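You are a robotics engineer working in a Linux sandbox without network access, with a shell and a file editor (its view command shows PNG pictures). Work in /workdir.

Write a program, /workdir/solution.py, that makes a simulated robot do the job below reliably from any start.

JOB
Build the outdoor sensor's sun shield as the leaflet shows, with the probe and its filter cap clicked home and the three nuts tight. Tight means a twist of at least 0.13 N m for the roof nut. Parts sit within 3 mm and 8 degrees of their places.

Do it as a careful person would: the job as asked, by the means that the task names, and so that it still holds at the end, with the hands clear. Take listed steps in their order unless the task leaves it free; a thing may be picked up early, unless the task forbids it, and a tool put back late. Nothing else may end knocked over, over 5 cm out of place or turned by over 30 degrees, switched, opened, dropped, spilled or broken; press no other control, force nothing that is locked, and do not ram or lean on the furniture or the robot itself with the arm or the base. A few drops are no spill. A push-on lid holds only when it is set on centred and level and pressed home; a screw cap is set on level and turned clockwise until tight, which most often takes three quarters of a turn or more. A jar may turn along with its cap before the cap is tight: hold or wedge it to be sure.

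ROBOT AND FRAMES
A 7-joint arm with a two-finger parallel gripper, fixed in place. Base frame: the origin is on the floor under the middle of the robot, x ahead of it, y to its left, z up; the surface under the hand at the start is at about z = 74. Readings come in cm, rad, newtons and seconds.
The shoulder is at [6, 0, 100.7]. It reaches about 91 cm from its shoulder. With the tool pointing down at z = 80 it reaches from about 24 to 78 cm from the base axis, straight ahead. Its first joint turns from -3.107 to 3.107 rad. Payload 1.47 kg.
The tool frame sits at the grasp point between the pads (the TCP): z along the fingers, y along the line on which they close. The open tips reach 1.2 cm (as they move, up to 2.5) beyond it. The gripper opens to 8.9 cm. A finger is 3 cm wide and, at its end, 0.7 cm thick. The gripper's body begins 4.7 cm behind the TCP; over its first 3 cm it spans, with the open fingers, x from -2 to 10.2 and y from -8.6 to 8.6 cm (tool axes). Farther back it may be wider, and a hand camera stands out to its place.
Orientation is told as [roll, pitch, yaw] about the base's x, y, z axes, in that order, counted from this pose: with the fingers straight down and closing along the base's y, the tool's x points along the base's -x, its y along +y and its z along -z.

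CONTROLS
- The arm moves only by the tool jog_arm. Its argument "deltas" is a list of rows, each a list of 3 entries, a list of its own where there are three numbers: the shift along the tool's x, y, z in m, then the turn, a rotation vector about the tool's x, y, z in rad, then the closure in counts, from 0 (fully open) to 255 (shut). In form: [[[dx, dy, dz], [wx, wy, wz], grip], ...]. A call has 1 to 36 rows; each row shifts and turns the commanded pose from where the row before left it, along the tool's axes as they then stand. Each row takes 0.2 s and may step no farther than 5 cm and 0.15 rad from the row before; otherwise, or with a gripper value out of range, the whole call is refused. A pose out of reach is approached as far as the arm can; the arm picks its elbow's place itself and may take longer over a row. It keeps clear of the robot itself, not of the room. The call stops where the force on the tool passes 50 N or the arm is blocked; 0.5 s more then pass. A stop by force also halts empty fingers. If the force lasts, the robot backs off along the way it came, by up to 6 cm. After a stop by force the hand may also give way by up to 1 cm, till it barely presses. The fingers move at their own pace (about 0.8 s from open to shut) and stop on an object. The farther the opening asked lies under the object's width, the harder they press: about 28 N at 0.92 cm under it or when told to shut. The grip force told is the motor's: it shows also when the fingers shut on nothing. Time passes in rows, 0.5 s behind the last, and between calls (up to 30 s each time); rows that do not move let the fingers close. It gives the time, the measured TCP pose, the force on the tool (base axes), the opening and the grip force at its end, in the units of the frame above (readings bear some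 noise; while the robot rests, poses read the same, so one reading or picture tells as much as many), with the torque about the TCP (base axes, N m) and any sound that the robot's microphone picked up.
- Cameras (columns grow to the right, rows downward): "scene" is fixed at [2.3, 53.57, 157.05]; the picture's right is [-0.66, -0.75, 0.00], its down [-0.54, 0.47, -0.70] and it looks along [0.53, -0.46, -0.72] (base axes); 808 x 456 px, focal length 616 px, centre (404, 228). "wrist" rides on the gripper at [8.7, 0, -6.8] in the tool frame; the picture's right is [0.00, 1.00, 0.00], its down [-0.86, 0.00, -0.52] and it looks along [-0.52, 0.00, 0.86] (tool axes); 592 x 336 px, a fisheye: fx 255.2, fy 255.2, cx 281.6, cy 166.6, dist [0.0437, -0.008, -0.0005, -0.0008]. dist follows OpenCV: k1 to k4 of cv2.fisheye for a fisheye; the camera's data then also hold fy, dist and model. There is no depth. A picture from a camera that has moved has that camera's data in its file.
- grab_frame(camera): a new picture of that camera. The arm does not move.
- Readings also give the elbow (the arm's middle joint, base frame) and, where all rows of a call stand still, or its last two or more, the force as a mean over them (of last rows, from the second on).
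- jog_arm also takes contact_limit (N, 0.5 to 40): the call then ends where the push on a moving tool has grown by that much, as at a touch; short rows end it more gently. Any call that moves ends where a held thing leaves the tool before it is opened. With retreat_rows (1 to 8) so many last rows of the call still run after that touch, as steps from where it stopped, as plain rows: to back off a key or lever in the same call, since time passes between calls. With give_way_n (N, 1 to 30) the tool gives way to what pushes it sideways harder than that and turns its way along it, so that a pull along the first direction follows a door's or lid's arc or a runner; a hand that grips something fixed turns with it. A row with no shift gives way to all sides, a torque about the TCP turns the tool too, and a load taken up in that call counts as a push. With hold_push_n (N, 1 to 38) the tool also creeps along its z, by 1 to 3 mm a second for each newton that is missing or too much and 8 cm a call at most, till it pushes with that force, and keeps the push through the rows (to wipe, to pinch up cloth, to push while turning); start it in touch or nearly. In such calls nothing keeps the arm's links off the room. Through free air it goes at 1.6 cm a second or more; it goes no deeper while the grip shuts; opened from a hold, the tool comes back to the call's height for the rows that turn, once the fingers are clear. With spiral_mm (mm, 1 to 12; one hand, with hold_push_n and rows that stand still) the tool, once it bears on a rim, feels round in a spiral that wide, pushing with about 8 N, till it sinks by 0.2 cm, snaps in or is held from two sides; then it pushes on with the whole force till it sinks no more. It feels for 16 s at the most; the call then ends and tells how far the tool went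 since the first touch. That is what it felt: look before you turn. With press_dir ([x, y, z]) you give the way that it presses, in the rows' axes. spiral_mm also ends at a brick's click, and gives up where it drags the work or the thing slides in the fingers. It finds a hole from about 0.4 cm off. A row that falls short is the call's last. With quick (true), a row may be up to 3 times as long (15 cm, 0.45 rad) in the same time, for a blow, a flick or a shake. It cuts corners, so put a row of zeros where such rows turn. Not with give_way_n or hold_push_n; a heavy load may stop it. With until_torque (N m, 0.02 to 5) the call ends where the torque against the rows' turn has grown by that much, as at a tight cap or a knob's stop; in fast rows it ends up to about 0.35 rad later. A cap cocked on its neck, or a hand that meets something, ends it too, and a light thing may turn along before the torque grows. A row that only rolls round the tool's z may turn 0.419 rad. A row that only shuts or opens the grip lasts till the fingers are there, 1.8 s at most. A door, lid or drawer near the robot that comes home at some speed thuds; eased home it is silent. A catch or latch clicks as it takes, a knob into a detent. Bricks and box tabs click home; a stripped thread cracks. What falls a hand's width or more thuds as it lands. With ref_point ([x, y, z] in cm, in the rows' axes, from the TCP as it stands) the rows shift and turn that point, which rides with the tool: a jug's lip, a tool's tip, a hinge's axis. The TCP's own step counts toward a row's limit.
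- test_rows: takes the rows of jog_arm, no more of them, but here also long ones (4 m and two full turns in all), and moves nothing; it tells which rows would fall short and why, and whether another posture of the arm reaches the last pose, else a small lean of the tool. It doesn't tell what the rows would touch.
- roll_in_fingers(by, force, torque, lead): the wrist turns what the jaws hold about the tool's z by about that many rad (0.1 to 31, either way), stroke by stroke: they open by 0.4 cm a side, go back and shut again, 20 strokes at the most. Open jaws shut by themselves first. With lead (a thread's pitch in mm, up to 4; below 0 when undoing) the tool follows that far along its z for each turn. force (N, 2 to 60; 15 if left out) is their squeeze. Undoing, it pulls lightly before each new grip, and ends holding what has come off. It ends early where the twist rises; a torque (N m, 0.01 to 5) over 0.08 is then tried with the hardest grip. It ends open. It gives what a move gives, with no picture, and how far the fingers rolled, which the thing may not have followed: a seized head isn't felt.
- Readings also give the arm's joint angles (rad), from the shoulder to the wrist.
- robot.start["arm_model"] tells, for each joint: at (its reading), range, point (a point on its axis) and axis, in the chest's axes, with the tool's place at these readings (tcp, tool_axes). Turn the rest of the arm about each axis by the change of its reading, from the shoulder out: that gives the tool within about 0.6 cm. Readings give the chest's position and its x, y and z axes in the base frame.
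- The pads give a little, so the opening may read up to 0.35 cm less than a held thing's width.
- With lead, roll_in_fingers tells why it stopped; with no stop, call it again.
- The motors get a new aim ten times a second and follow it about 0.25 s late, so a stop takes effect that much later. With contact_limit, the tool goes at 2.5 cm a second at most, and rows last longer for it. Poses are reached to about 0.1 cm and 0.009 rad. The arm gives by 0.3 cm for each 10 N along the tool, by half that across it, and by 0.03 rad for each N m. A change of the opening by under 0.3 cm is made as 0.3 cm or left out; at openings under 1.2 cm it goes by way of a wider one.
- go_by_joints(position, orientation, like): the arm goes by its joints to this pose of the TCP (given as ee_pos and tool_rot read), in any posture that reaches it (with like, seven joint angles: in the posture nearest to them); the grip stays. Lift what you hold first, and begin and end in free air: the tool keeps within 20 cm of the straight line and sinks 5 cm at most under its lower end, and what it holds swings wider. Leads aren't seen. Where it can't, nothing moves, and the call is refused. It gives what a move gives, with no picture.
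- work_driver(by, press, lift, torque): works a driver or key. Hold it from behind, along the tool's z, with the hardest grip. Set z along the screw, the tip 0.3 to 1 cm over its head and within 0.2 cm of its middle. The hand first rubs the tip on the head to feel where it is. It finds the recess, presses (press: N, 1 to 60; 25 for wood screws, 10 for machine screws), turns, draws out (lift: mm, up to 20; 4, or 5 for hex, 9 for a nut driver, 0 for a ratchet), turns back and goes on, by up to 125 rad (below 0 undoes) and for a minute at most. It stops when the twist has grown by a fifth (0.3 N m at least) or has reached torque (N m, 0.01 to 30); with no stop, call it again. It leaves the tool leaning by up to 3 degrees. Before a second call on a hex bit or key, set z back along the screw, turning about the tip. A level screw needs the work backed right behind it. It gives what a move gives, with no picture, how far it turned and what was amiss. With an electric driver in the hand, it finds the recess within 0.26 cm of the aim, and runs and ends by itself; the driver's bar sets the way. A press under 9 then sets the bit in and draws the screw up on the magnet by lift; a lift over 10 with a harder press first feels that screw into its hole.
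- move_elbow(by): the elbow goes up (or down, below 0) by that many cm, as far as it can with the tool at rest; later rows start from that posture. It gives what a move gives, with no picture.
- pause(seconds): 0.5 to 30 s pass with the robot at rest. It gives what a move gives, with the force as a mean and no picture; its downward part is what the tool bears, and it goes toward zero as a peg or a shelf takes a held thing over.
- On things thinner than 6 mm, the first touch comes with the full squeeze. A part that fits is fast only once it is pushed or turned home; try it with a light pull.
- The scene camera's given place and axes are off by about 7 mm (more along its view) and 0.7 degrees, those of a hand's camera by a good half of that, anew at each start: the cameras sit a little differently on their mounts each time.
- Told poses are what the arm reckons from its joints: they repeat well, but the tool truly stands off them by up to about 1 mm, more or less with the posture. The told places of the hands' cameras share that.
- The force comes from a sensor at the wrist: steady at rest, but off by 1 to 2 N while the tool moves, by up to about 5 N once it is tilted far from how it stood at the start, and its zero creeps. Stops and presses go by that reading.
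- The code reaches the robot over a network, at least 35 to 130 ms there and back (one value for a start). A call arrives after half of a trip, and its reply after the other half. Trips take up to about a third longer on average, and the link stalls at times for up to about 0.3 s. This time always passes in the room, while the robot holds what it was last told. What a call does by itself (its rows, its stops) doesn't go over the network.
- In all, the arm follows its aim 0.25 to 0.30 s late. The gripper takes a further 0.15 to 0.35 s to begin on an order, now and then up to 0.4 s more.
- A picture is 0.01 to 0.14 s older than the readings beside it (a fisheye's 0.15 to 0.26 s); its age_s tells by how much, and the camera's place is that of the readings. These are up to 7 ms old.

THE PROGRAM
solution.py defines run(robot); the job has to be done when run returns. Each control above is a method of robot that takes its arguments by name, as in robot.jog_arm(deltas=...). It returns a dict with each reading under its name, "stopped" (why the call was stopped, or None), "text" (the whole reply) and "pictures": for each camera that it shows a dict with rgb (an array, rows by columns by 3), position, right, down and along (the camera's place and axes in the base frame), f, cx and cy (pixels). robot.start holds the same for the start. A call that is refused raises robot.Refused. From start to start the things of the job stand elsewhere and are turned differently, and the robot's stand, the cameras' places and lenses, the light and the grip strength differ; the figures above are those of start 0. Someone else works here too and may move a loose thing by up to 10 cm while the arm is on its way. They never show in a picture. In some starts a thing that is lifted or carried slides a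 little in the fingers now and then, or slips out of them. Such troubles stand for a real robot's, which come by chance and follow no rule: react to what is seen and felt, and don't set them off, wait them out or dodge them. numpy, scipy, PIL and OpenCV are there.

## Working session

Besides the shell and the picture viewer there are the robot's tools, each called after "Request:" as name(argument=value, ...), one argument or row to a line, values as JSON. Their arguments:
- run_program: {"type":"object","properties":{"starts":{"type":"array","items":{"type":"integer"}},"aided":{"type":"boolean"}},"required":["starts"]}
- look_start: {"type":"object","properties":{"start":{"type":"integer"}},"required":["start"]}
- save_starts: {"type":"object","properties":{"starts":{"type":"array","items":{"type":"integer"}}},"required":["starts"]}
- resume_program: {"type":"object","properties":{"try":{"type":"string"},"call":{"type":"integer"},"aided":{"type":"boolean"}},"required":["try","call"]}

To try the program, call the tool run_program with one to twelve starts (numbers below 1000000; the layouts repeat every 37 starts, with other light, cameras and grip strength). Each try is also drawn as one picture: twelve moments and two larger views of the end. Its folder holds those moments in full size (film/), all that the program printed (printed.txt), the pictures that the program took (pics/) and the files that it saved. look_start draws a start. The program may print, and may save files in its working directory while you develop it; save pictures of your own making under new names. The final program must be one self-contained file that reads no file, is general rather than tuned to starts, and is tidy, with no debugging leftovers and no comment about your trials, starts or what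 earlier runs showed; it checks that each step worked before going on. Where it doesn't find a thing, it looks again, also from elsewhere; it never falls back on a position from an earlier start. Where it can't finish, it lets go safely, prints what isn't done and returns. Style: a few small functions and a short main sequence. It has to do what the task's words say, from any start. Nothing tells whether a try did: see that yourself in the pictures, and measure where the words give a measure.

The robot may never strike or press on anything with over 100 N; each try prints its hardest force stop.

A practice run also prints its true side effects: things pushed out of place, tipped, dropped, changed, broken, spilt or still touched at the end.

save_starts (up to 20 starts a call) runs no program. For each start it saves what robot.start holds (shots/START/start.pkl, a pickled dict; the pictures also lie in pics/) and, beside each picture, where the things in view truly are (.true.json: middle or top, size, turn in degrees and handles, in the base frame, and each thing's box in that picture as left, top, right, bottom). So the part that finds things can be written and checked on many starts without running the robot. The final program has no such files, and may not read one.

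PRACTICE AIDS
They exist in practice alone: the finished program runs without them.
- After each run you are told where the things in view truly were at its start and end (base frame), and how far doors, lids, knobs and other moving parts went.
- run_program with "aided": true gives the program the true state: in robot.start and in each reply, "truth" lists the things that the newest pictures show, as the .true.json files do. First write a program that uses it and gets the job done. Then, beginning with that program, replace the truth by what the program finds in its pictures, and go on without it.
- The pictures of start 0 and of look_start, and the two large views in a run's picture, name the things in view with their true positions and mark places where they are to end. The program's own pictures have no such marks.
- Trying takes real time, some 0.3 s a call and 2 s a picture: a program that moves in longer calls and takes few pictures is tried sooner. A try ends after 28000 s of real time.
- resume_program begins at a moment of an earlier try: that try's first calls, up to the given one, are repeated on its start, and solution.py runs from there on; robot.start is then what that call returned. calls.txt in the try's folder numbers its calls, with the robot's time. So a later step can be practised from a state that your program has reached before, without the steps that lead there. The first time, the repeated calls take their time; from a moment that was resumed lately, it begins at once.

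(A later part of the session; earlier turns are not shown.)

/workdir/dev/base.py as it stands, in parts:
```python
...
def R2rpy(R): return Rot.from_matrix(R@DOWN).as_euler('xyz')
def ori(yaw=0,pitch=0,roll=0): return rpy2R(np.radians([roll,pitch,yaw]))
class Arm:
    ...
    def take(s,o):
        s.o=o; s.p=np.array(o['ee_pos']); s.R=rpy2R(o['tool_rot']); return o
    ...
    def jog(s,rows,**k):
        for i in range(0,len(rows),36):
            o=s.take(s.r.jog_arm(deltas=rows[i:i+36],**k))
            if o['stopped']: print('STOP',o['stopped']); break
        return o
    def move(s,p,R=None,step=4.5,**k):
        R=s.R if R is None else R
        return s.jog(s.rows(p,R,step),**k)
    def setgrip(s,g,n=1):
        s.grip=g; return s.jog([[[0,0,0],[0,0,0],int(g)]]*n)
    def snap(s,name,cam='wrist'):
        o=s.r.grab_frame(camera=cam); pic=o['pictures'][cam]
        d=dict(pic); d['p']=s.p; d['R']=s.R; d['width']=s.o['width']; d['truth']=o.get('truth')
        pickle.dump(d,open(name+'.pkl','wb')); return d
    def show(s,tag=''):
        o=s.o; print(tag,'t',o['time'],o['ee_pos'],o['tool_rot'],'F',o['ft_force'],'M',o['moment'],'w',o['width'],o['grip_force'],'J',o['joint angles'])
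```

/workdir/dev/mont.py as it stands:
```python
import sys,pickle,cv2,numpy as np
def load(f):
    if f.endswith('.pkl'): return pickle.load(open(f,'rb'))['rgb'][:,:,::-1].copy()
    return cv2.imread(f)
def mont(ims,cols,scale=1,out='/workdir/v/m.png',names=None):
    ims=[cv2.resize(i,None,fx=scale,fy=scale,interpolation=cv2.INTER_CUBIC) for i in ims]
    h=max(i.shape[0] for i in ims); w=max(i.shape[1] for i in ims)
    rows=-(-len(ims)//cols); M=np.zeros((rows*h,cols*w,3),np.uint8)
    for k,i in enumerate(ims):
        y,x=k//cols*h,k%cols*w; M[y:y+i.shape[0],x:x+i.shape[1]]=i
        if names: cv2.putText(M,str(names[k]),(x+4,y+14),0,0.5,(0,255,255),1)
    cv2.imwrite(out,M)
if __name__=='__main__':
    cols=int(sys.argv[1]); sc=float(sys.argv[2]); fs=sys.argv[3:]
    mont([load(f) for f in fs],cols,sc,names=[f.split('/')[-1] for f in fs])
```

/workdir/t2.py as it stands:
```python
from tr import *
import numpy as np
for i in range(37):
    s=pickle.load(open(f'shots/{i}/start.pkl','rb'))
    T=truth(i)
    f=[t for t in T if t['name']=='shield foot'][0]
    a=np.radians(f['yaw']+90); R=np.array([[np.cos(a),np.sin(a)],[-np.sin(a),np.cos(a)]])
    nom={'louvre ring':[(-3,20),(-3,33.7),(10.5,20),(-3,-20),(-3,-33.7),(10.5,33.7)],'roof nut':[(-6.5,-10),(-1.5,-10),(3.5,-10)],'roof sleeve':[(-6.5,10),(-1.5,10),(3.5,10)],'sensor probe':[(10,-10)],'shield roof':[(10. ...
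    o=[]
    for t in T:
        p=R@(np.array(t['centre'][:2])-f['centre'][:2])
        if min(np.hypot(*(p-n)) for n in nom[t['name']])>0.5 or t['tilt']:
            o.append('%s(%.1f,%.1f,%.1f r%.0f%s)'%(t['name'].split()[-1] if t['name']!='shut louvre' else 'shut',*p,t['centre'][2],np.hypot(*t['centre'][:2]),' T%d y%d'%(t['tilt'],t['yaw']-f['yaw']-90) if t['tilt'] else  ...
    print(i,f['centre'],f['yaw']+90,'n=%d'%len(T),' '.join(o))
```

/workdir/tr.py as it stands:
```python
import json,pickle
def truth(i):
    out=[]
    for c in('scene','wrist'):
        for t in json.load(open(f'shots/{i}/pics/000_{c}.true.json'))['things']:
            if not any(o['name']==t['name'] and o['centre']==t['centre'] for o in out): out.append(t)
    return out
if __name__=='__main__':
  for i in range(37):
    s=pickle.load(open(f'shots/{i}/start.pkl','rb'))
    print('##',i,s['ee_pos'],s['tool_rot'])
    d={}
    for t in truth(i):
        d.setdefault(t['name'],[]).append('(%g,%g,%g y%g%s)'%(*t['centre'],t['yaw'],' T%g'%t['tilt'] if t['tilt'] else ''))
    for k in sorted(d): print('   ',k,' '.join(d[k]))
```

View /workdir/v/a.png

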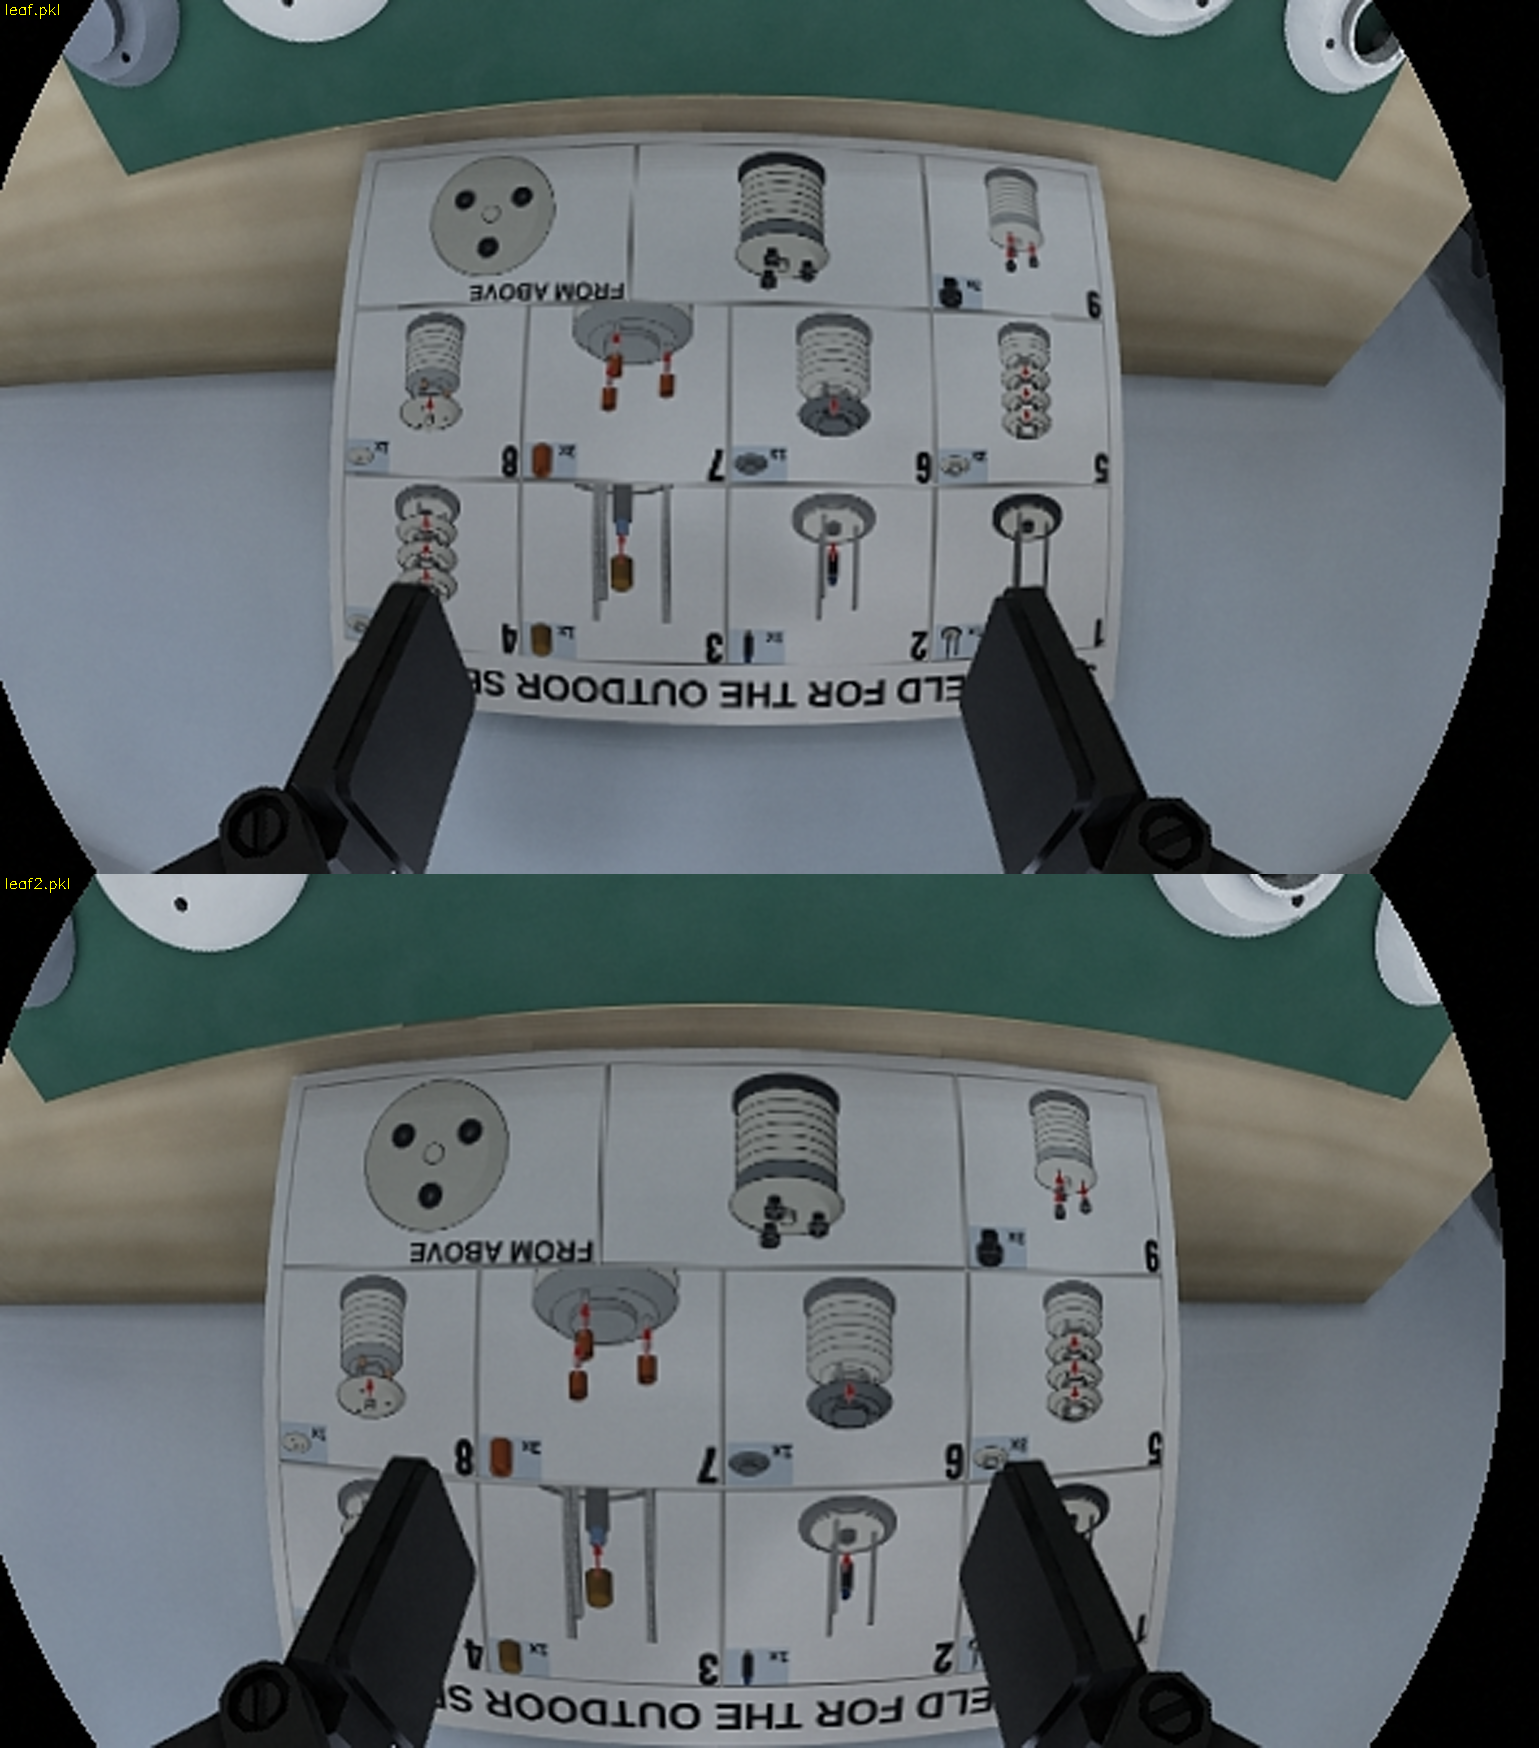

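View /workdir/v/b.png

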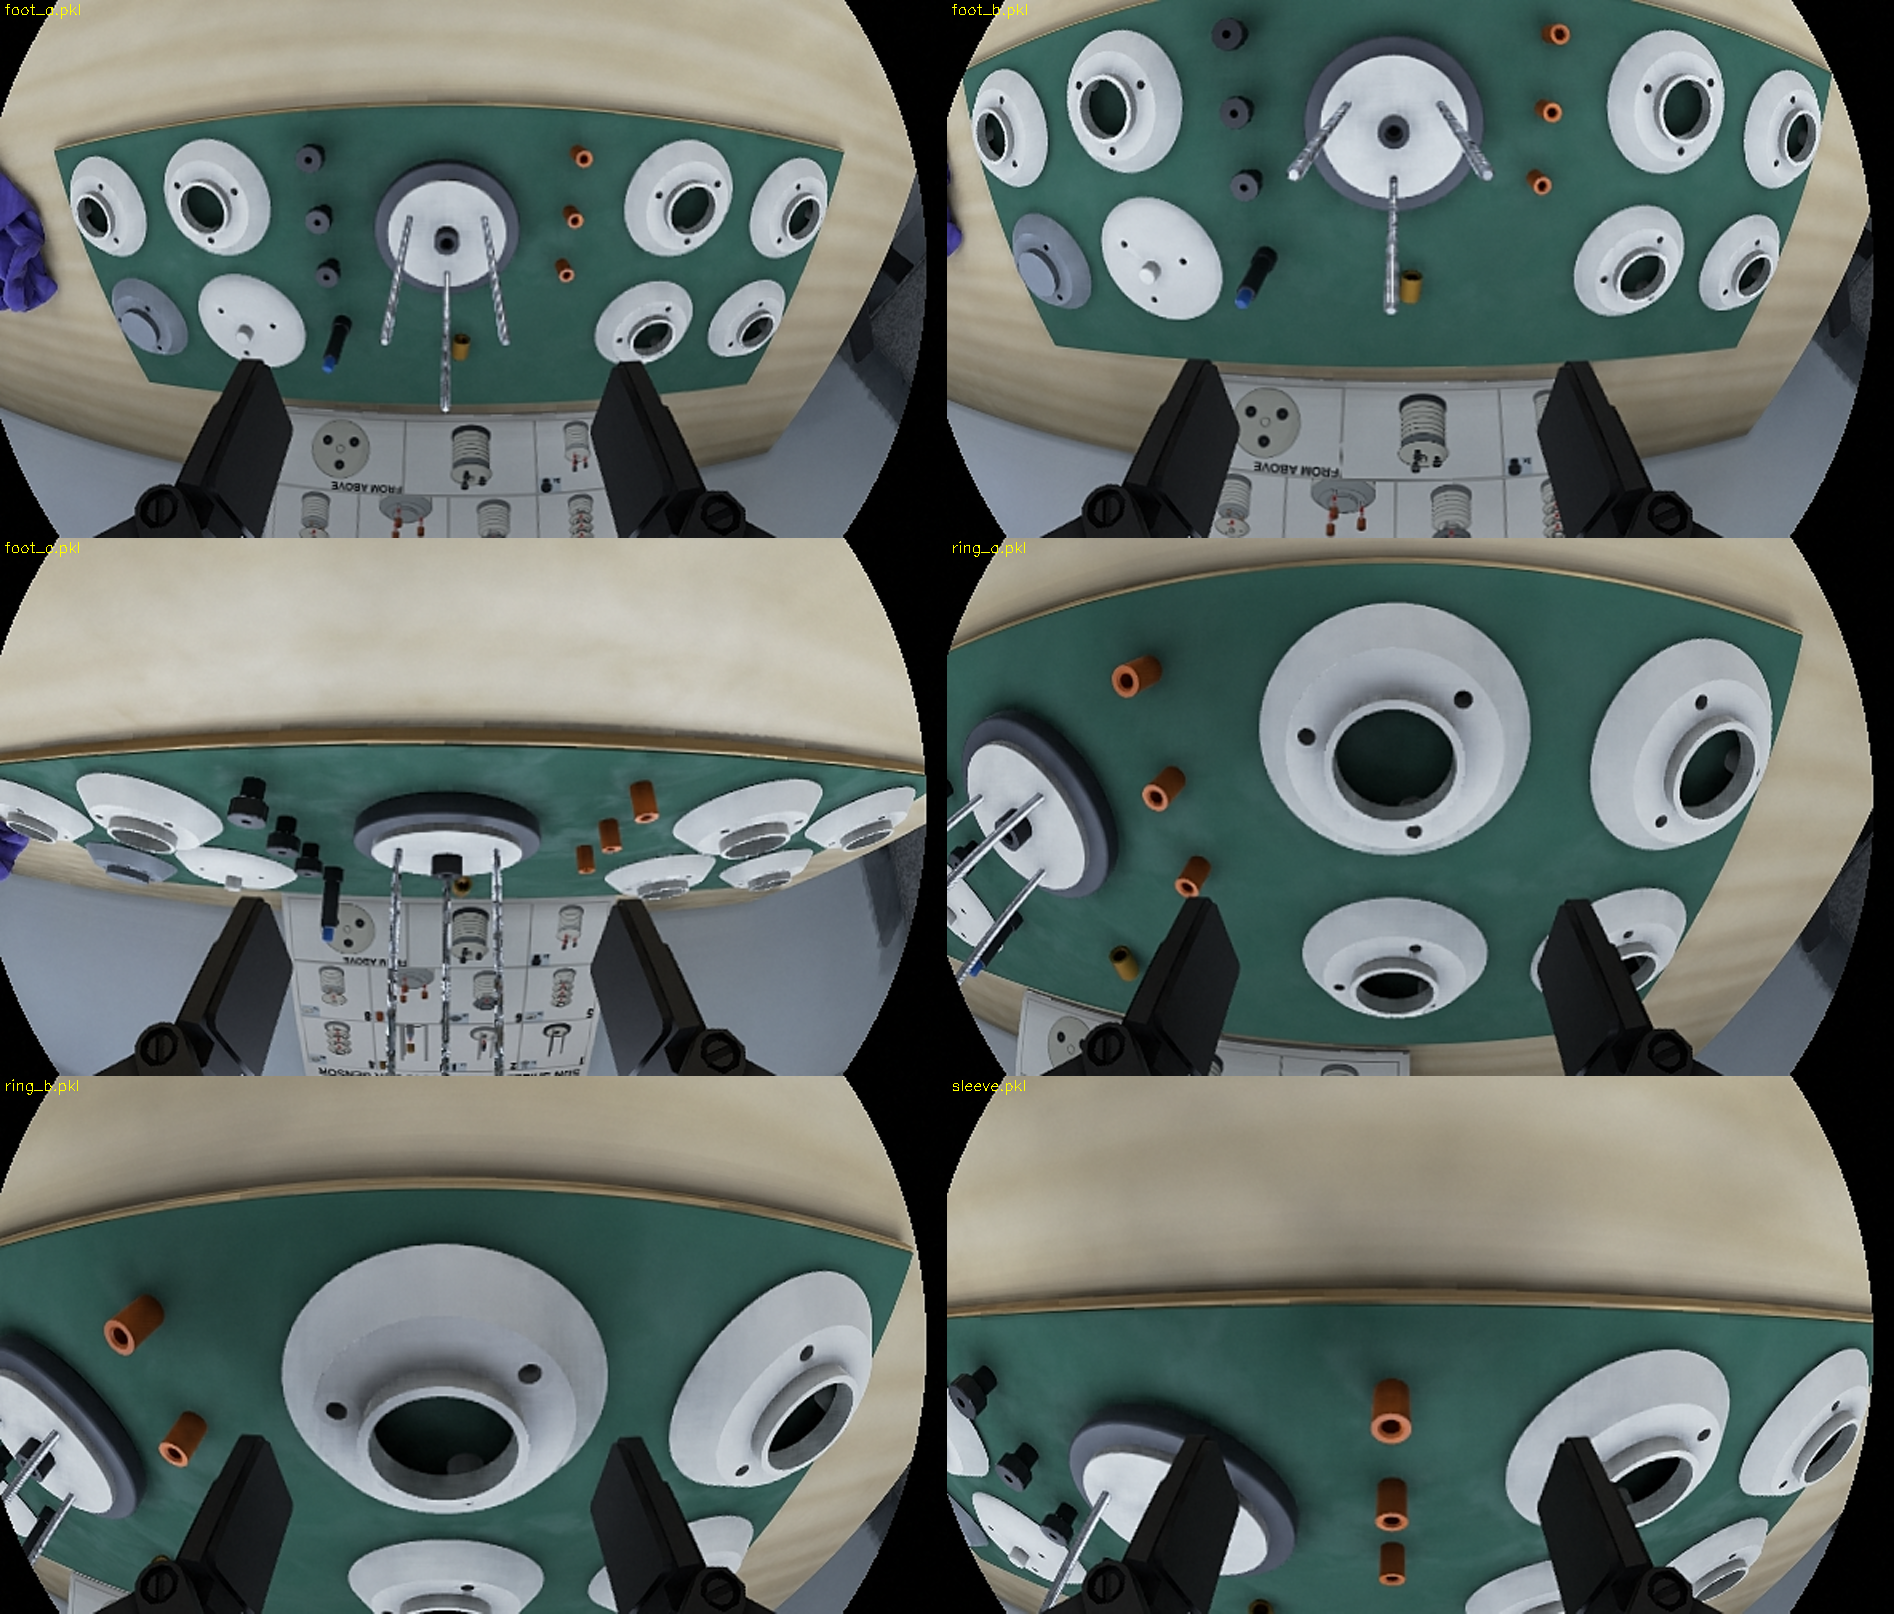

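View /workdir/v/m.png

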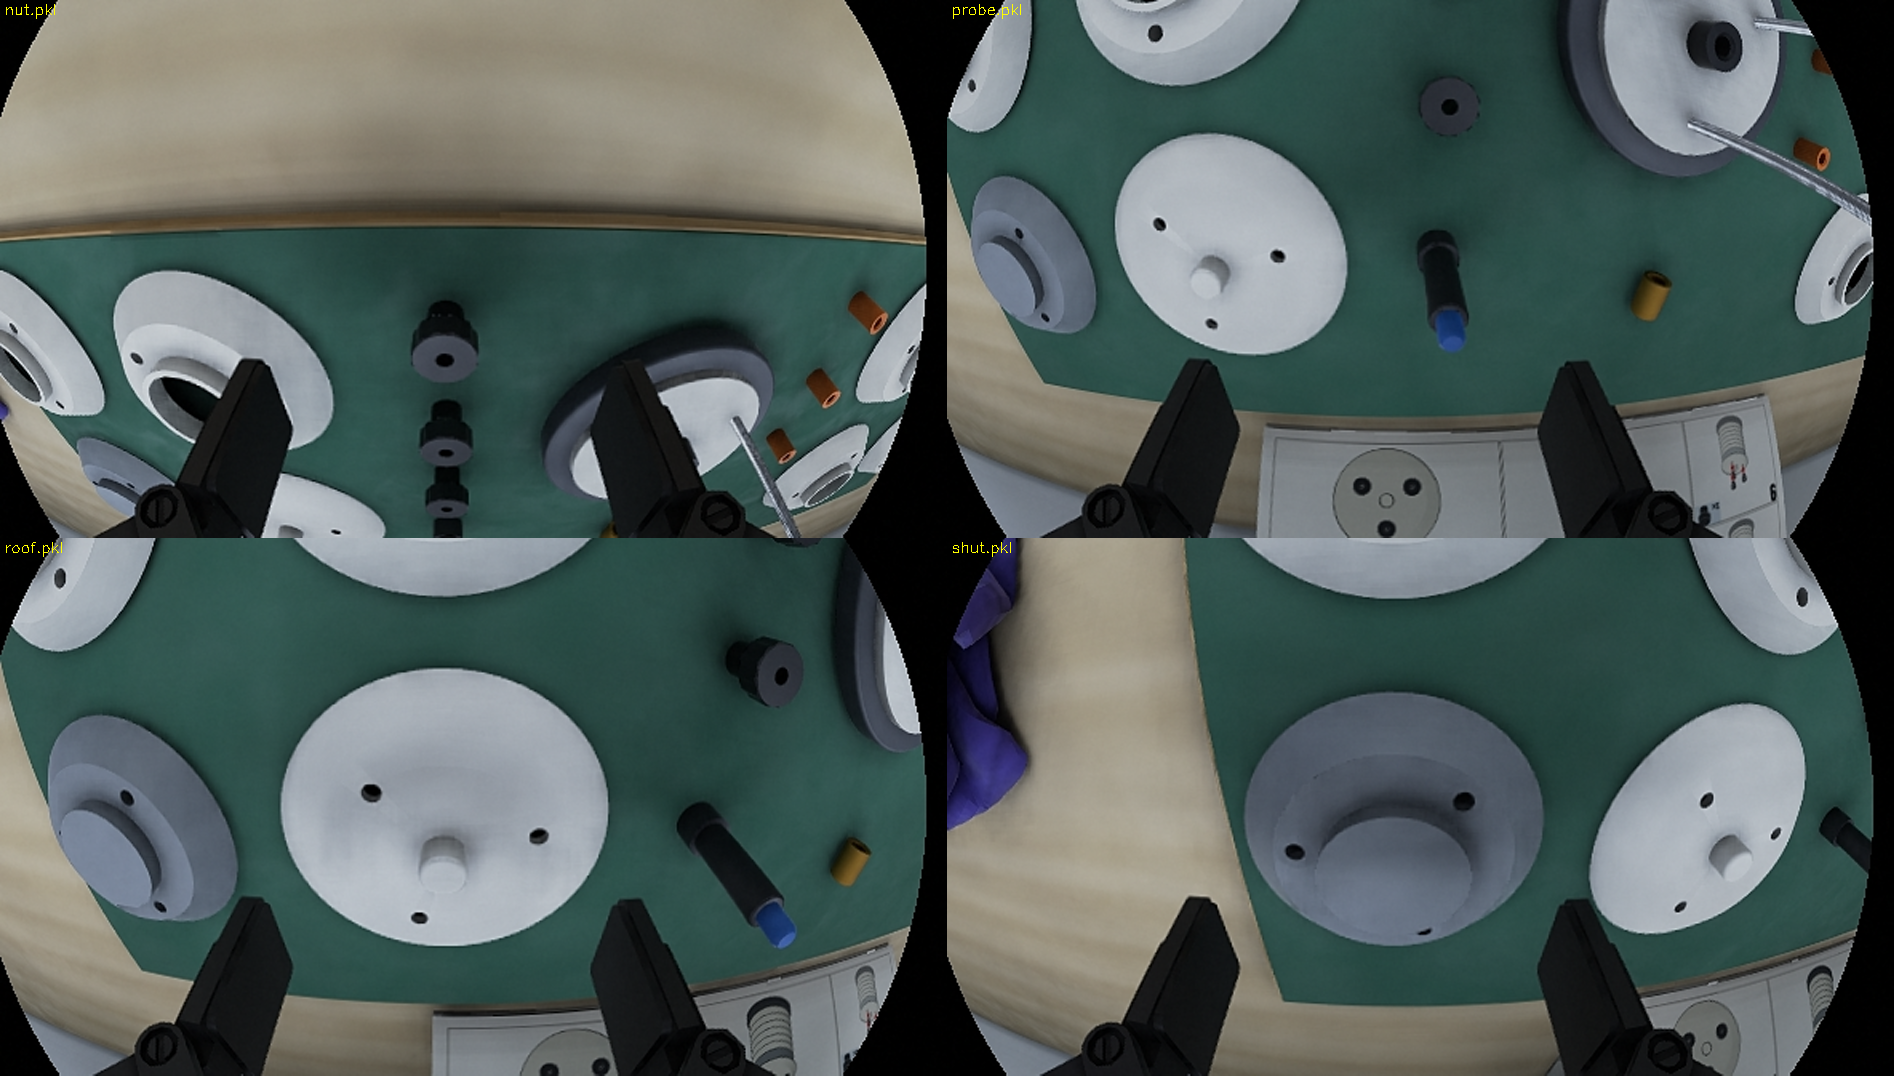

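```bash
cd /workdir
cat >> dev/base.py <<'E'
    def joints(s,p,R,like=None):
        k={} if like is None else dict(like=list(like))
        return s.take(s.r.go_by_joints(position=[float(v) for v in p],orientation=[float(v) for v in R2rpy(R)],**k))
E
cat > solution.py <<'E'
import sys; sys.path.insert(0,'/workdir/dev')
from base import *
def run(robot):
    a=Arm(robot); t0=time.time()
    def go(name,p,R,scene=False,pic=True):
        a.move(p,R); a.jog([[[0,0,0],[0,0,0],a.grip]]*2); a.show(name)
        if pic: a.snap(name)
        if scene: a.snap(name+'_s','scene')
    a.joints([50,-10,100],ori(120),[0,0,0,1.6,0,1.4,1]); a.show(); print(a.o['text'])
    go('c0',[57,-10,97],ori(120))
    go('c1',[57,-10,97],ori(180))
    go('c2',[57,-10,97],ori(240))
    go('x',[54,10,97],ori(240),pic=False)
    go('c3',[54,10,84],ori(240))
    go('c4',[54,14,84],ori(180))
    go('c5',[54,12,84],ori(90))
    go('c6',[56,12,84],ori(30))
    go('x',[54,12,84],ori(120),pic=False)
    Rp=lambda yaw,th: Rot.from_euler('z',yaw,degrees=True).as_matrix()@Rot.from_euler('y',-th,degrees=True).as_matrix()@ori(180)
    go('c7',[51,12,82],Rp(0,40))
    go('c8',[53,0,81],Rp(0,60))
    go('x',[45,0,97],Rp(0,60),pic=False)
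    go('c9',[50,-10,86],Rp(0,85),True)
    go('x',[45,-10,100],Rp(0,45),pic=False)
    go('c10',[66,-12,97],Rp(0,0))
    go('c11',[65,-16,85],ori(240))
    go('x',[65,-16,100],ori(180),pic=False)
    go('c12',[55,-22,82],ori(120))
    go('x',[50,-22,100],ori(180),pic=False)
    for g in (0,100,200,230,255):
        a.setgrip(g); go('g%d'%g,[40,-10,100],ori(180))
    print(time.time()-t0)
E
```

```text
(no output)
```

Request:
run_program(
  starts=[10],
)

```text
start 10: the program ran to its end; ended at 84 s after 73 calls; force stops 0; side effects: none; picture: runs/006_start10/film.png
truly, at the start (base frame, cm): shield foot middle [57.0, -10.0, 82.9], turned -90.0 degrees; louvre ring middle [54.0, 10.0, 76.2], turned -76.0 degrees; louvre ring middle [54.0, 23.7, 76.2], turned -122.0 degrees; louvre ring middle [67.5, 10.0, 76.2], turned -49.0 degrees; louvre ring middle [54.0, -30.0, 76.2], turned -99.0 degrees; louvre ring middle [54.0, -43.7, 76.2], turned -63.0 degrees; louvre ring middle [67.5, 23.7, 76.2], turned -138.0 degrees; shut louvre middle [67.5, -43.7, 76.2], turned -70.0 degrees; roof sleeve middle [50.5, 0.0, 75.9], turned -90.0 degrees; roof sleeve middle [55.5, 0.0, 75.9], turned -90.0 degrees; roof sleeve middle [60.5, 0.0, 75.9], turned -90.0 degrees; shield roof middle [67.5, -30.0, 76.2], turned -107.0 degrees; sensor probe middle [67.0, -20.0, 78.3], turned -90.0 degrees; filter cap middle [65.0, -15.4, 75.8], turned -93.0 degrees; roof nut middle [46.1, -18.2, 75.1], turned -2.0 degrees; roof nut middle [55.5, -20.0, 76.1], turned -90.0 degrees
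truly, at the end (base frame, cm): shield foot middle [57.0, -10.0, 82.9], turned -90.0 degrees; louvre ring middle [54.0, 10.0, 76.2], turned -76.0 degrees; louvre ring middle [54.0, 23.7, 76.2], turned -122.0 degrees; louvre ring middle [67.5, 10.0, 76.2], turned -49.0 degrees; louvre ring middle [54.0, -30.0, 76.2], turned -99.0 degrees; louvre ring middle [54.0, -43.7, 76.2], turned -63.0 degrees; louvre ring middle [67.5, 23.7, 76.2], turned -138.0 degrees; shut louvre middle [67.5, -43.7, 76.2], turned -70.0 degrees; roof sleeve middle [50.5, 0.0, 75.9], turned -90.0 degrees; roof sleeve middle [55.5, 0.0, 75.9], turned -90.0 degrees; roof sleeve middle [60.5, 0.0, 75.9], turned -90.0 degrees; shield roof middle [67.5, -30.0, 76.2], turned -107.0 degrees; sensor probe middle [67.0, -20.0, 78.3], turned -90.0 degrees; filter cap middle [65.0, -15.4, 75.8], turned -93.0 degrees; roof nut middle [46.1, -18.2, 75.1], turned -2.0 degrees; roof nut middle [55.5, -20.0, 76.1], turned -90.0 degrees
04, -0.04, 0.0] w 8.88 0.1 J [0.127, 0.255, 0.122, 2.114, -0.047, 0.771, 1.333]
c7 t 35.7 [50.98, 11.97, 82.02] [-0.011, 0.698, 3.136] F [-0.5, 0.6, 0.6] M [-0.07, 0.09, -0.02] w 8.88 0.0 J [0.271, 0.133, -0.066, 2.426, -2.299, 0.157, 2.471]
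c8 t 40.0 [52.92, 0.01, 81.05] [0.014, 1.044, -3.128] F [-0.4, 0.7, 0.6] M [-0.07, 0.15, -0.06] w 8.88 0.0 J [-1.621, 1.073, 1.304, 2.658, -2.894, 0.817, 1.864]
x t 42.7 [45.02, -0.07, 96.93] [-0.011, 1.052, 3.131] F [-0.3, 0.7, 0.7] M [-0.07, 0.18, -0.05] w 8.88 0.0 J [-2.405, 1.021, 2.129, 2.918, -2.168, 0.478, 1.501]
c9 t 45.5 [49.02, -8.05, 88.17] [0.018, 1.4, -3.124] F [-0.6, 0.5, 0.6] M [-0.04, 0.2, -0.04] w 8.88 0.0 J [-2.443, 1.991, 0.988, 2.73, -3.061, 0.492, 0.801]
x t 48.5 [45.07, -10.06, 99.99] [-0.004, 0.785, 3.138] F [-0.2, 0.6, 0.5] M [-0.06, 0.12, -0.03] w 8.88 0.0 J [-2.25, 1.55, 2.072, 2.744, -1.524, 1.07, 0.62]
c10 t 53.1 [65.9, -11.99, 96.98] [0.001, 0.002, -3.14] F [-0.3, 0.1, 0.3] M [-0.02, -0.05, 0.0] w 8.88 0.1 J [-0.99, 1.082, 1.552, 1.297, -1.094, 1.679, 0.328]
c11 t 56.5 [65.0, -15.96, 84.99] [-0.003, -0.004, -2.094] F [-0.4, 0.0, 0.2] M [0.01, -0.06, 0.0] w 8.88 0.2 J [-1.114, 1.302, 1.524, 1.47, -1.299, 1.557, -0.7]
x t 59.9 [64.96, -16.01, 100.04] [0.0, 0.002, -3.14] F [-0.4, 0.0, 0.0] M [0.0, -0.06, 0.0] w 8.88 0.0 J [-1.023, 1.051, 1.569, 1.218, -1.079, 1.74, 0.236]
c12 t 63.3 [54.98, -21.94, 82.01] [0.0, -0.003, 2.092] F [0.0, 0.0, 0.2] M [0.0, -0.01, 0.0] w 8.88 0.0 J [-1.497, 1.131, 1.419, 1.859, -1.175, 1.316, 1.323]
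x t 66.9 [50.0, -22.04, 99.98] [0.002, -0.003, -3.142] F [0.0, 0.3, -0.1] M [-0.05, 0.0, -0.01] w 8.88 0.1 J [-1.667, 1.059, 1.848, 1.794, -1.009, 1.7, 0.236]
g0 t 70.3 [40.02, -10.02, 100.05] [-0.003, 0.003, -3.14] F [0.0, 0.0, 0.1] M [0.01, -0.01, 0.0] w 8.88 0.1 J [-1.929, 1.129, 2.157, 2.265, -0.859, 1.677, 0.513]
g100 t 73.7 [39.91, -9.96, 99.96] [0.005, 0.0, -3.141] F [-0.4, 0.1, 0.1] M [-0.01, -0.06, 0.0] w 5.4 0.0 J [-1.929, 1.124, 2.159, 2.269, -0.86, 1.677, 0.517]
g200 t 77.2 [40.02, -10.03, 100.04] [-0.003, 0.003, -3.142] F [-0.1, -0.1, 0.2] M [0.01, -0.03, 0.0] w 1.88 0.0 J [-1.929, 1.127, 2.157, 2.265, -0.857, 1.677, 0.513]
g230 t 80.6 [40.05, -9.94, 99.94] [-0.003, 0.003, -3.142] F [0.0, 0.1, 0.2] M [-0.02, 0.0, 0.01] w 0.8 0.0 J [-1.927, 1.127, 2.155, 2.267, -0.859, 1.674, 0.515]
g255 t 83.9 [40.02, -9.96, 100.05] [-0.002, 0.0, -3.141] F [0.1, 0.1, 0.0] M [-0.02, 0.01, 0.0] w 0.0 23.3 J [-1.925, 1.124, 2.155, 2.262, -0.855, 1.679, 0.515]
224.2045397758484
```

```bash
cd /workdir/runs/006*; head -30 printed.txt; python3 /workdir/dev/mont.py 3 1.05 c?.pkl c1?.pkl g200.pkl g255.pkl
```

```text
 t 2.7 [49.98, -9.98, 99.97] [0.001, 0.0, 2.098] F [-0.1, 0.0, -0.2] M [-0.01, -0.02, 0.0] w 8.88 0.1 J [-0.335, -0.082, 0.11, 2.037, 0.009, 1.187, 0.815]
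time: 2.7
ee_pos: [49.98, -9.98, 99.97]
tool_rot: [0.001, 0.0, 2.098]
ft_force: [-0.1, 0.0, -0.2]
moment: [-0.01, -0.02, 0.0]
width: 8.88
grip_force: 0.1
joint angles: [-0.335, -0.082, 0.11, 2.037, 0.009, 1.187, 0.815]
elbow: [8.88, -0.41, 130.3]
chest position: [0.01, 0.02, 100.71]
chest axes: [[1.0, 0.0, 0.0], [0.0, 1.0, 0.0], [0.0, 0.0, 1.0]]
c0 t 4.9 [57.01, -10.0, 96.99] [0.002, 0.0, 2.094] F [-0.1, 0.0, 0.1] M [0.0, -0.01, 0.0] w 8.88 0.0 J [-0.309, 0.166, 0.124, 1.831, -0.024, 1.147, 0.869]
c1 t 8.3 [57.0, -10.01, 97.02] [0.002, 0.002, 3.136] F [0.2, 0.1, 0.0] M [-0.02, 0.02, 0.0] w 8.88 0.0 J [-0.365, 0.166, 0.183, 1.833, -0.035, 1.145, -0.164]
c2 t 11.7 [57.0, -10.02, 97.04] [0.003, 0.002, -2.093] F [-0.1, 0.2, 0.3] M [-0.03, -0.01, 0.0] w 8.88 0.0 J [-0.422, 0.166, 0.244, 1.834, -0.044, 1.141, -1.211]
x t 14.5 [53.98, 9.99, 97.01] [-0.004, 0.0, -2.093] F [0.0, 0.1, 0.1] M [-0.03, 0.0, 0.01] w 8.88 0.0 J [-0.19, 0.075, 0.407, 1.95, -0.03, 1.126, -0.82]
c3 t 17.0 [54.04, 10.0, 84.03] [-0.004, 0.0, -2.093] F [-0.1, 0.2, 0.2] M [-0.03, -0.02, 0.0] w 8.88 0.1 J [-0.161, 0.26, 0.377, 2.126, -0.131, 0.78, -0.749]
c4 t 20.4 [53.99, 14.02, 84.0] [0.0, 0.002, 3.136] F [-0.2, -0.1, 0.1] M [0.01, -0.05, 0.01] w 8.88 0.0 J [-0.005, 0.279, 0.3, 2.094, -0.117, 0.784, 0.372]
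c5 t 24.6 [54.02, 11.99, 84.01] [-0.002, 0.002, 1.573] F [-0.1, 0.1, 0.3] M [-0.02, -0.01, 0.0] w 8.88 0.1 J [0.171, 0.253, 0.077, 2.115, -0.031, 0.773, 1.836]
c6 t 28.0 [55.99, 12.0, 84.03] [0.0, 0.002, 0.527] F [-0.3, 0.1, 0.0] M [-0.03, -0.05, 0.0] w 8.88 0.0 J [0.302, 0.309, -0.07, 2.033, 0.03, 0.803, 2.829]
x t 32.2 [54.09, 12.03, 84.02] [-0.002, 0.004, 2.089] F [-0.2, -0.3, 0.3] M [0.04, -0.04, 0.0] w 8.88 0.1 J [0.127, 0.255, 0.122, 2.114, -0.047, 0.771, 1.333]
c7 t 35.7 [50.98, 11.97, 82.02] [-0.011, 0.698, 3.136] F [-0.5, 0.6, 0.6] M [-0.07, 0.09, -0.02] w 8.88 0.0 J [0.271, 0.133, -0.066, 2.426, -2.299, 0.157, 2.471]
c8 t 40.0 [52.92, 0.01, 81.05] [0.014, 1.044, -3.128] F [-0.4, 0.7, 0.6] M [-0.07, 0.15, -0.06] w 8.88 0.0 J [-1.621, 1.073, 1.304, 2.658, -2.894, 0.817, 1.864]
x t 42.7 [45.02, -0.07, 96.93] [-0.011, 1.052, 3.131] F [-0.3, 0.7, 0.7] M [-0.07, 0.18, -0.05] w 8.88 0.0 J [-2.405, 1.021, 2.129, 2.918, -2.168, 0.478, 1.501]
c9 t 45.5 [49.02, -8.05, 88.17] [0.018, 1.4, -3.124] F [-0.6, 0.5, 0.6] M [-0.04, 0.2, -0.04] w 8.88 0.0 J [-2.443, 1.991, 0.988, 2.73, -3.061, 0.492, 0.801]
x t 48.5 [45.07, -10.06, 99.99] [-0.004, 0.785, 3.138] F [-0.2, 0.6, 0.5] M [-0.06, 0.12, -0.03] w 8.88 0.0 J [-2.25, 1.55, 2.072, 2.744, -1.524, 1.07, 0.62]
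c10 t 53.1 [65.9, -11.99, 96.98] [0.001, 0.002, -3.14] F [-0.3, 0.1, 0.3] M [-0.02, -0.05, 0.0] w 8.88 0.1 J [-0.99, 1.082, 1.552, 1.297, -1.094, 1.679, 0.328]
c11 t 56.5 [65.0, -15.96, 84.99] [-0.003, -0.004, -2.094] F [-0.4, 0.0, 0.2] M [0.01, -0.06, 0.0] w 8.88 0.2 J [-1.114, 1.302, 1.524, 1.47, -1.299, 1.557, -0.7]
x t 59.9 [64.96, -16.01, 100.04] [0.0, 0.002, -3.14] F [-0.4, 0.0, 0.0] M [0.0, -0.06, 0.0] w 8.88 0.0 J [-1.023, 1.051, 1.569, 1.218, -1.079, 1.74, 0.236]
c12 t 63.3 [54.98, -21.94, 82.01] [0.0, -0.003, 2.092] F [0.0, 0.0, 0.2] M [0.0, -0.01, 0.0] w 8.88 0.0 J [-1.497, 1.131, 1.419, 1.859, -1.175, 1.316, 1.323]
```

View /workdir/v/m.png

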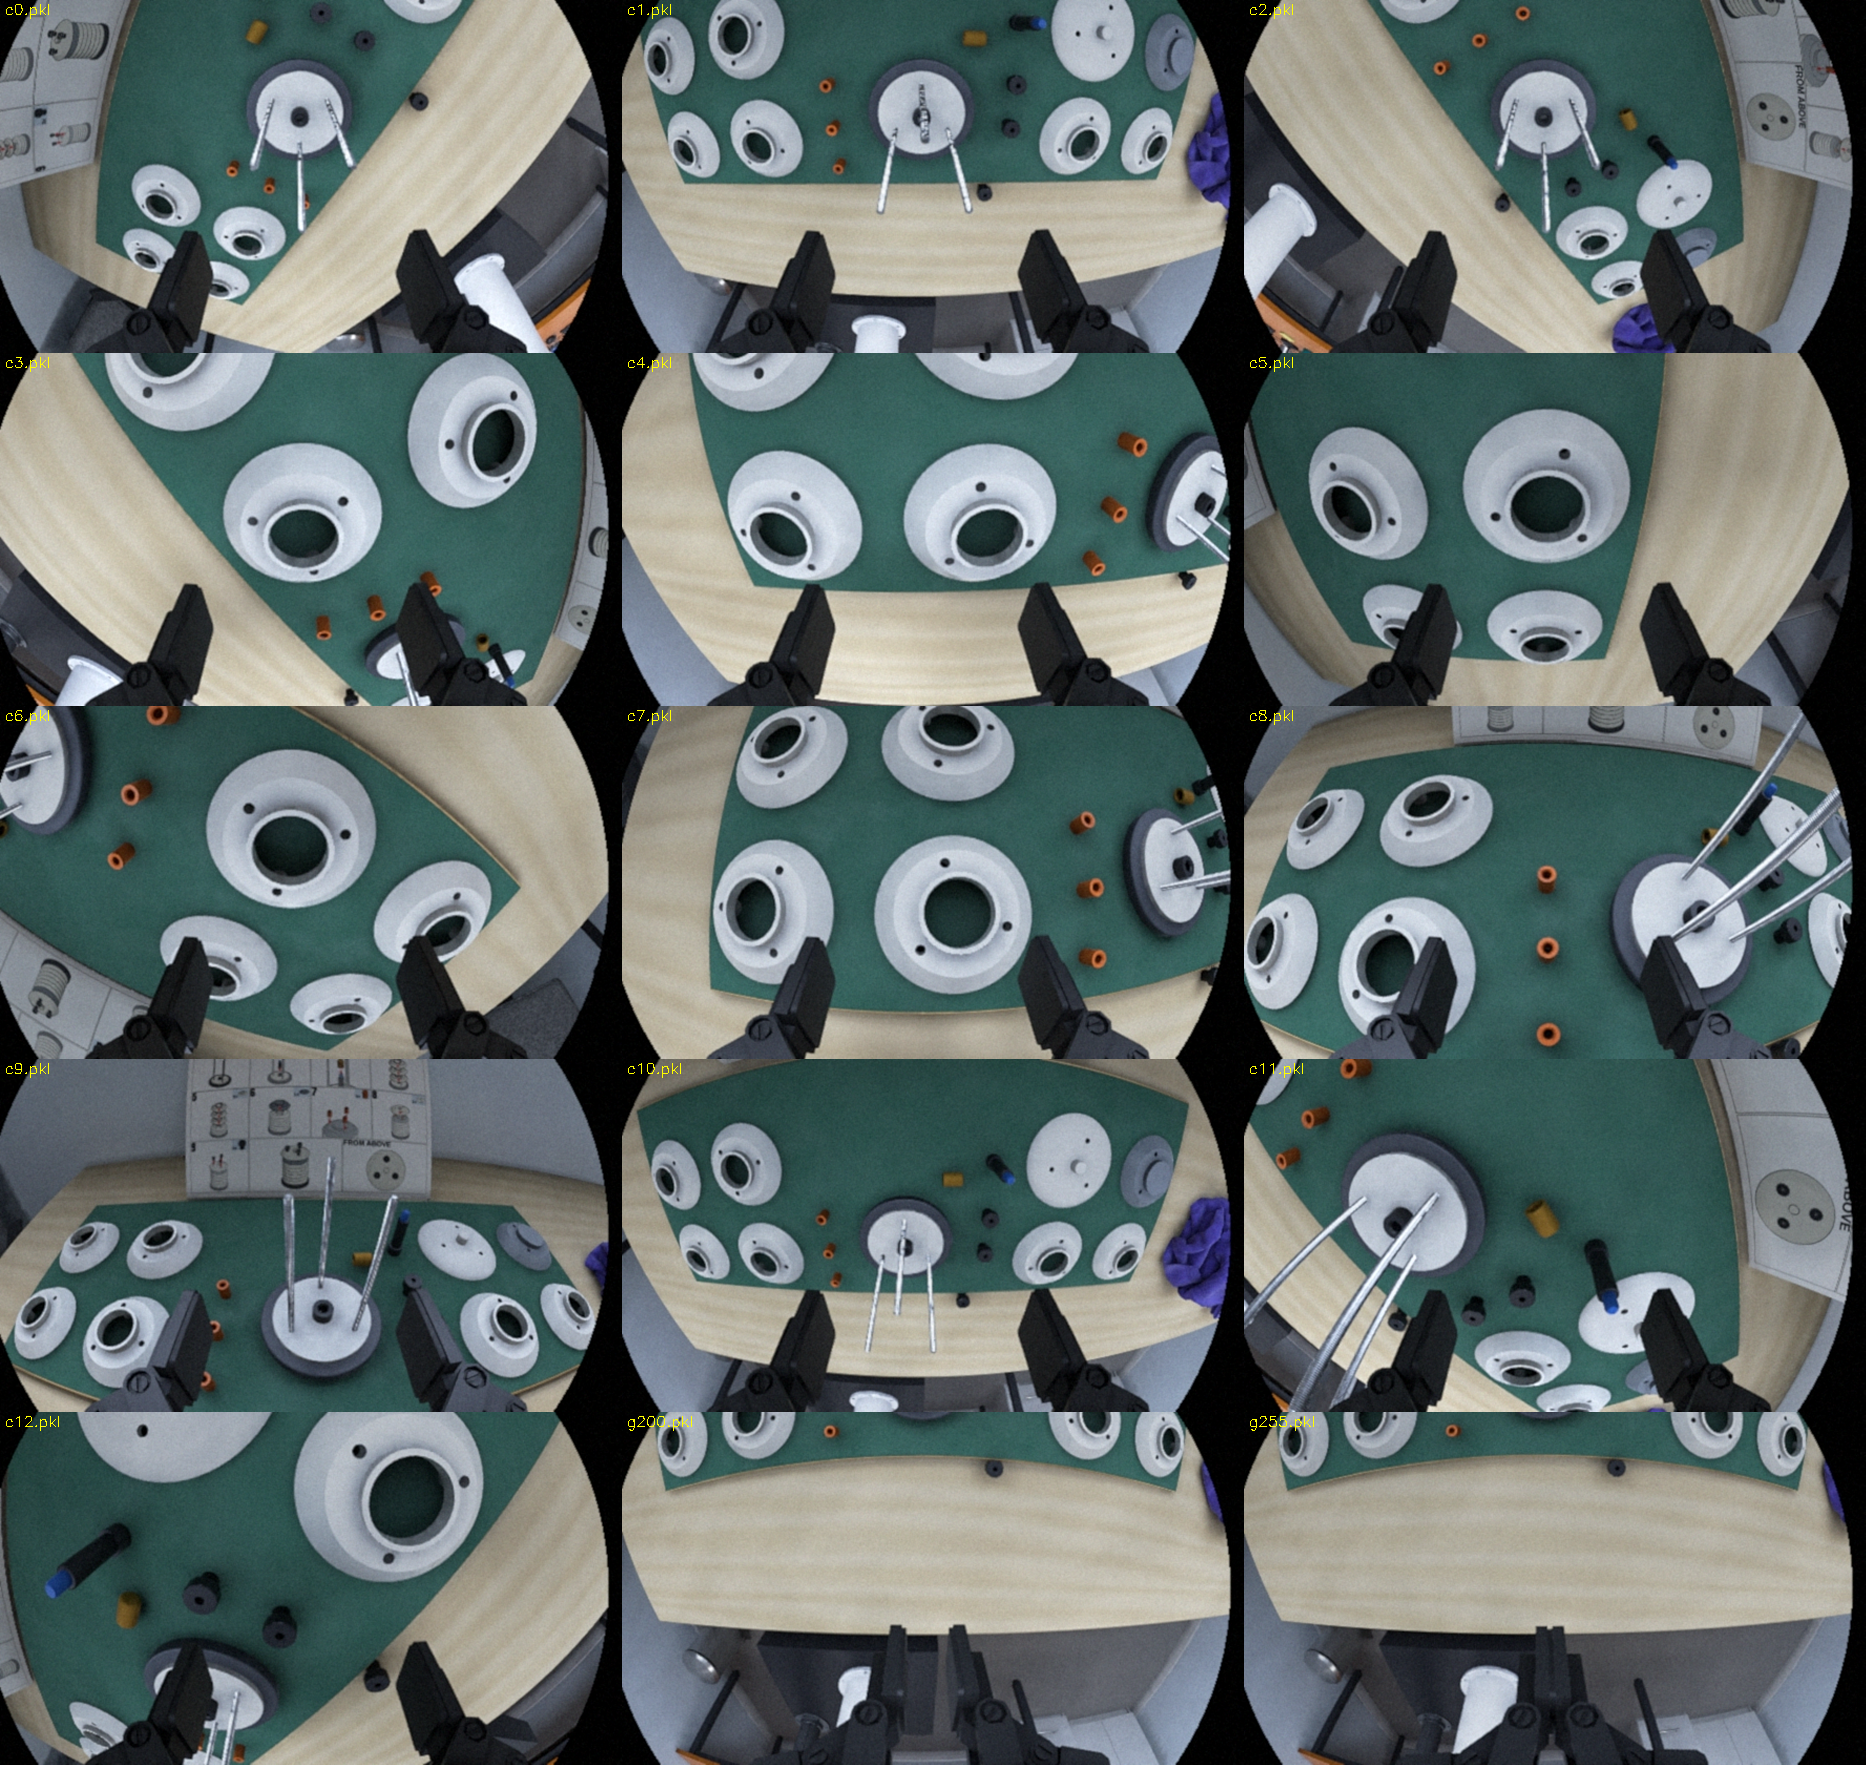

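```bash
cd /workdir; cat > solution.py <<'E'
import sys; sys.path.insert(0,'/workdir/dev')
from base import *
def run(robot):
    a=Arm(robot); T=[time.time()]; print('start',T[0])
    def lap(n):
        t=time.time(); print(n,'real %.2f'%(t-T[0]),'robot',a.o['time'],a.o['ee_pos'],a.o['tool_rot']); T[0]=t
    Z=[[0,0,0],[0,0,0],0]
    a.joints([50,-10,100],ori(180),[0,0,0,1.6,0,1.4,0]); lap('joints')
    a.jog([Z]); lap('1 row')
    a.jog([Z]); lap('1 row')
    a.jog([Z]*10); lap('10 rows')
    a.take(robot.pause(seconds=2)); lap('pause 2')
    a.jog([[[0.01,0,0],[0,0,0],0]]); lap('1cm')
    a.jog([Z]); lap('1 row')
    a.jog([[[0.001,0,0],[0,0,0],0]]); lap('1mm')
    a.jog([[[0.001,0,0],[0,0,0],0]]); lap('1mm')
    a.jog([[[0.0003,0,0],[0,0,0],0]]); lap('.3mm')
    a.jog([[[0.0003,0,0],[0,0,0],0]]); lap('.3mm')
    a.jog([[[0,0.05,0],[0,0,0],0]]*3); lap('15cm')
    a.jog([[[0,-0.15,0],[0,0,0],0]],quick=True); lap('15cm quick')
    robot.grab_frame(camera='wrist'); lap('wrist')
    robot.grab_frame(camera='wrist'); lap('wrist')
    robot.grab_frame(camera='scene'); lap('scene')
    robot.test_rows(deltas=[[[0.05,0,0.05],[0,0,0],0]]); lap('test')
    a.setgrip(200); lap('grip')
    print('end',time.time())
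E
```

```text
(no output)
```

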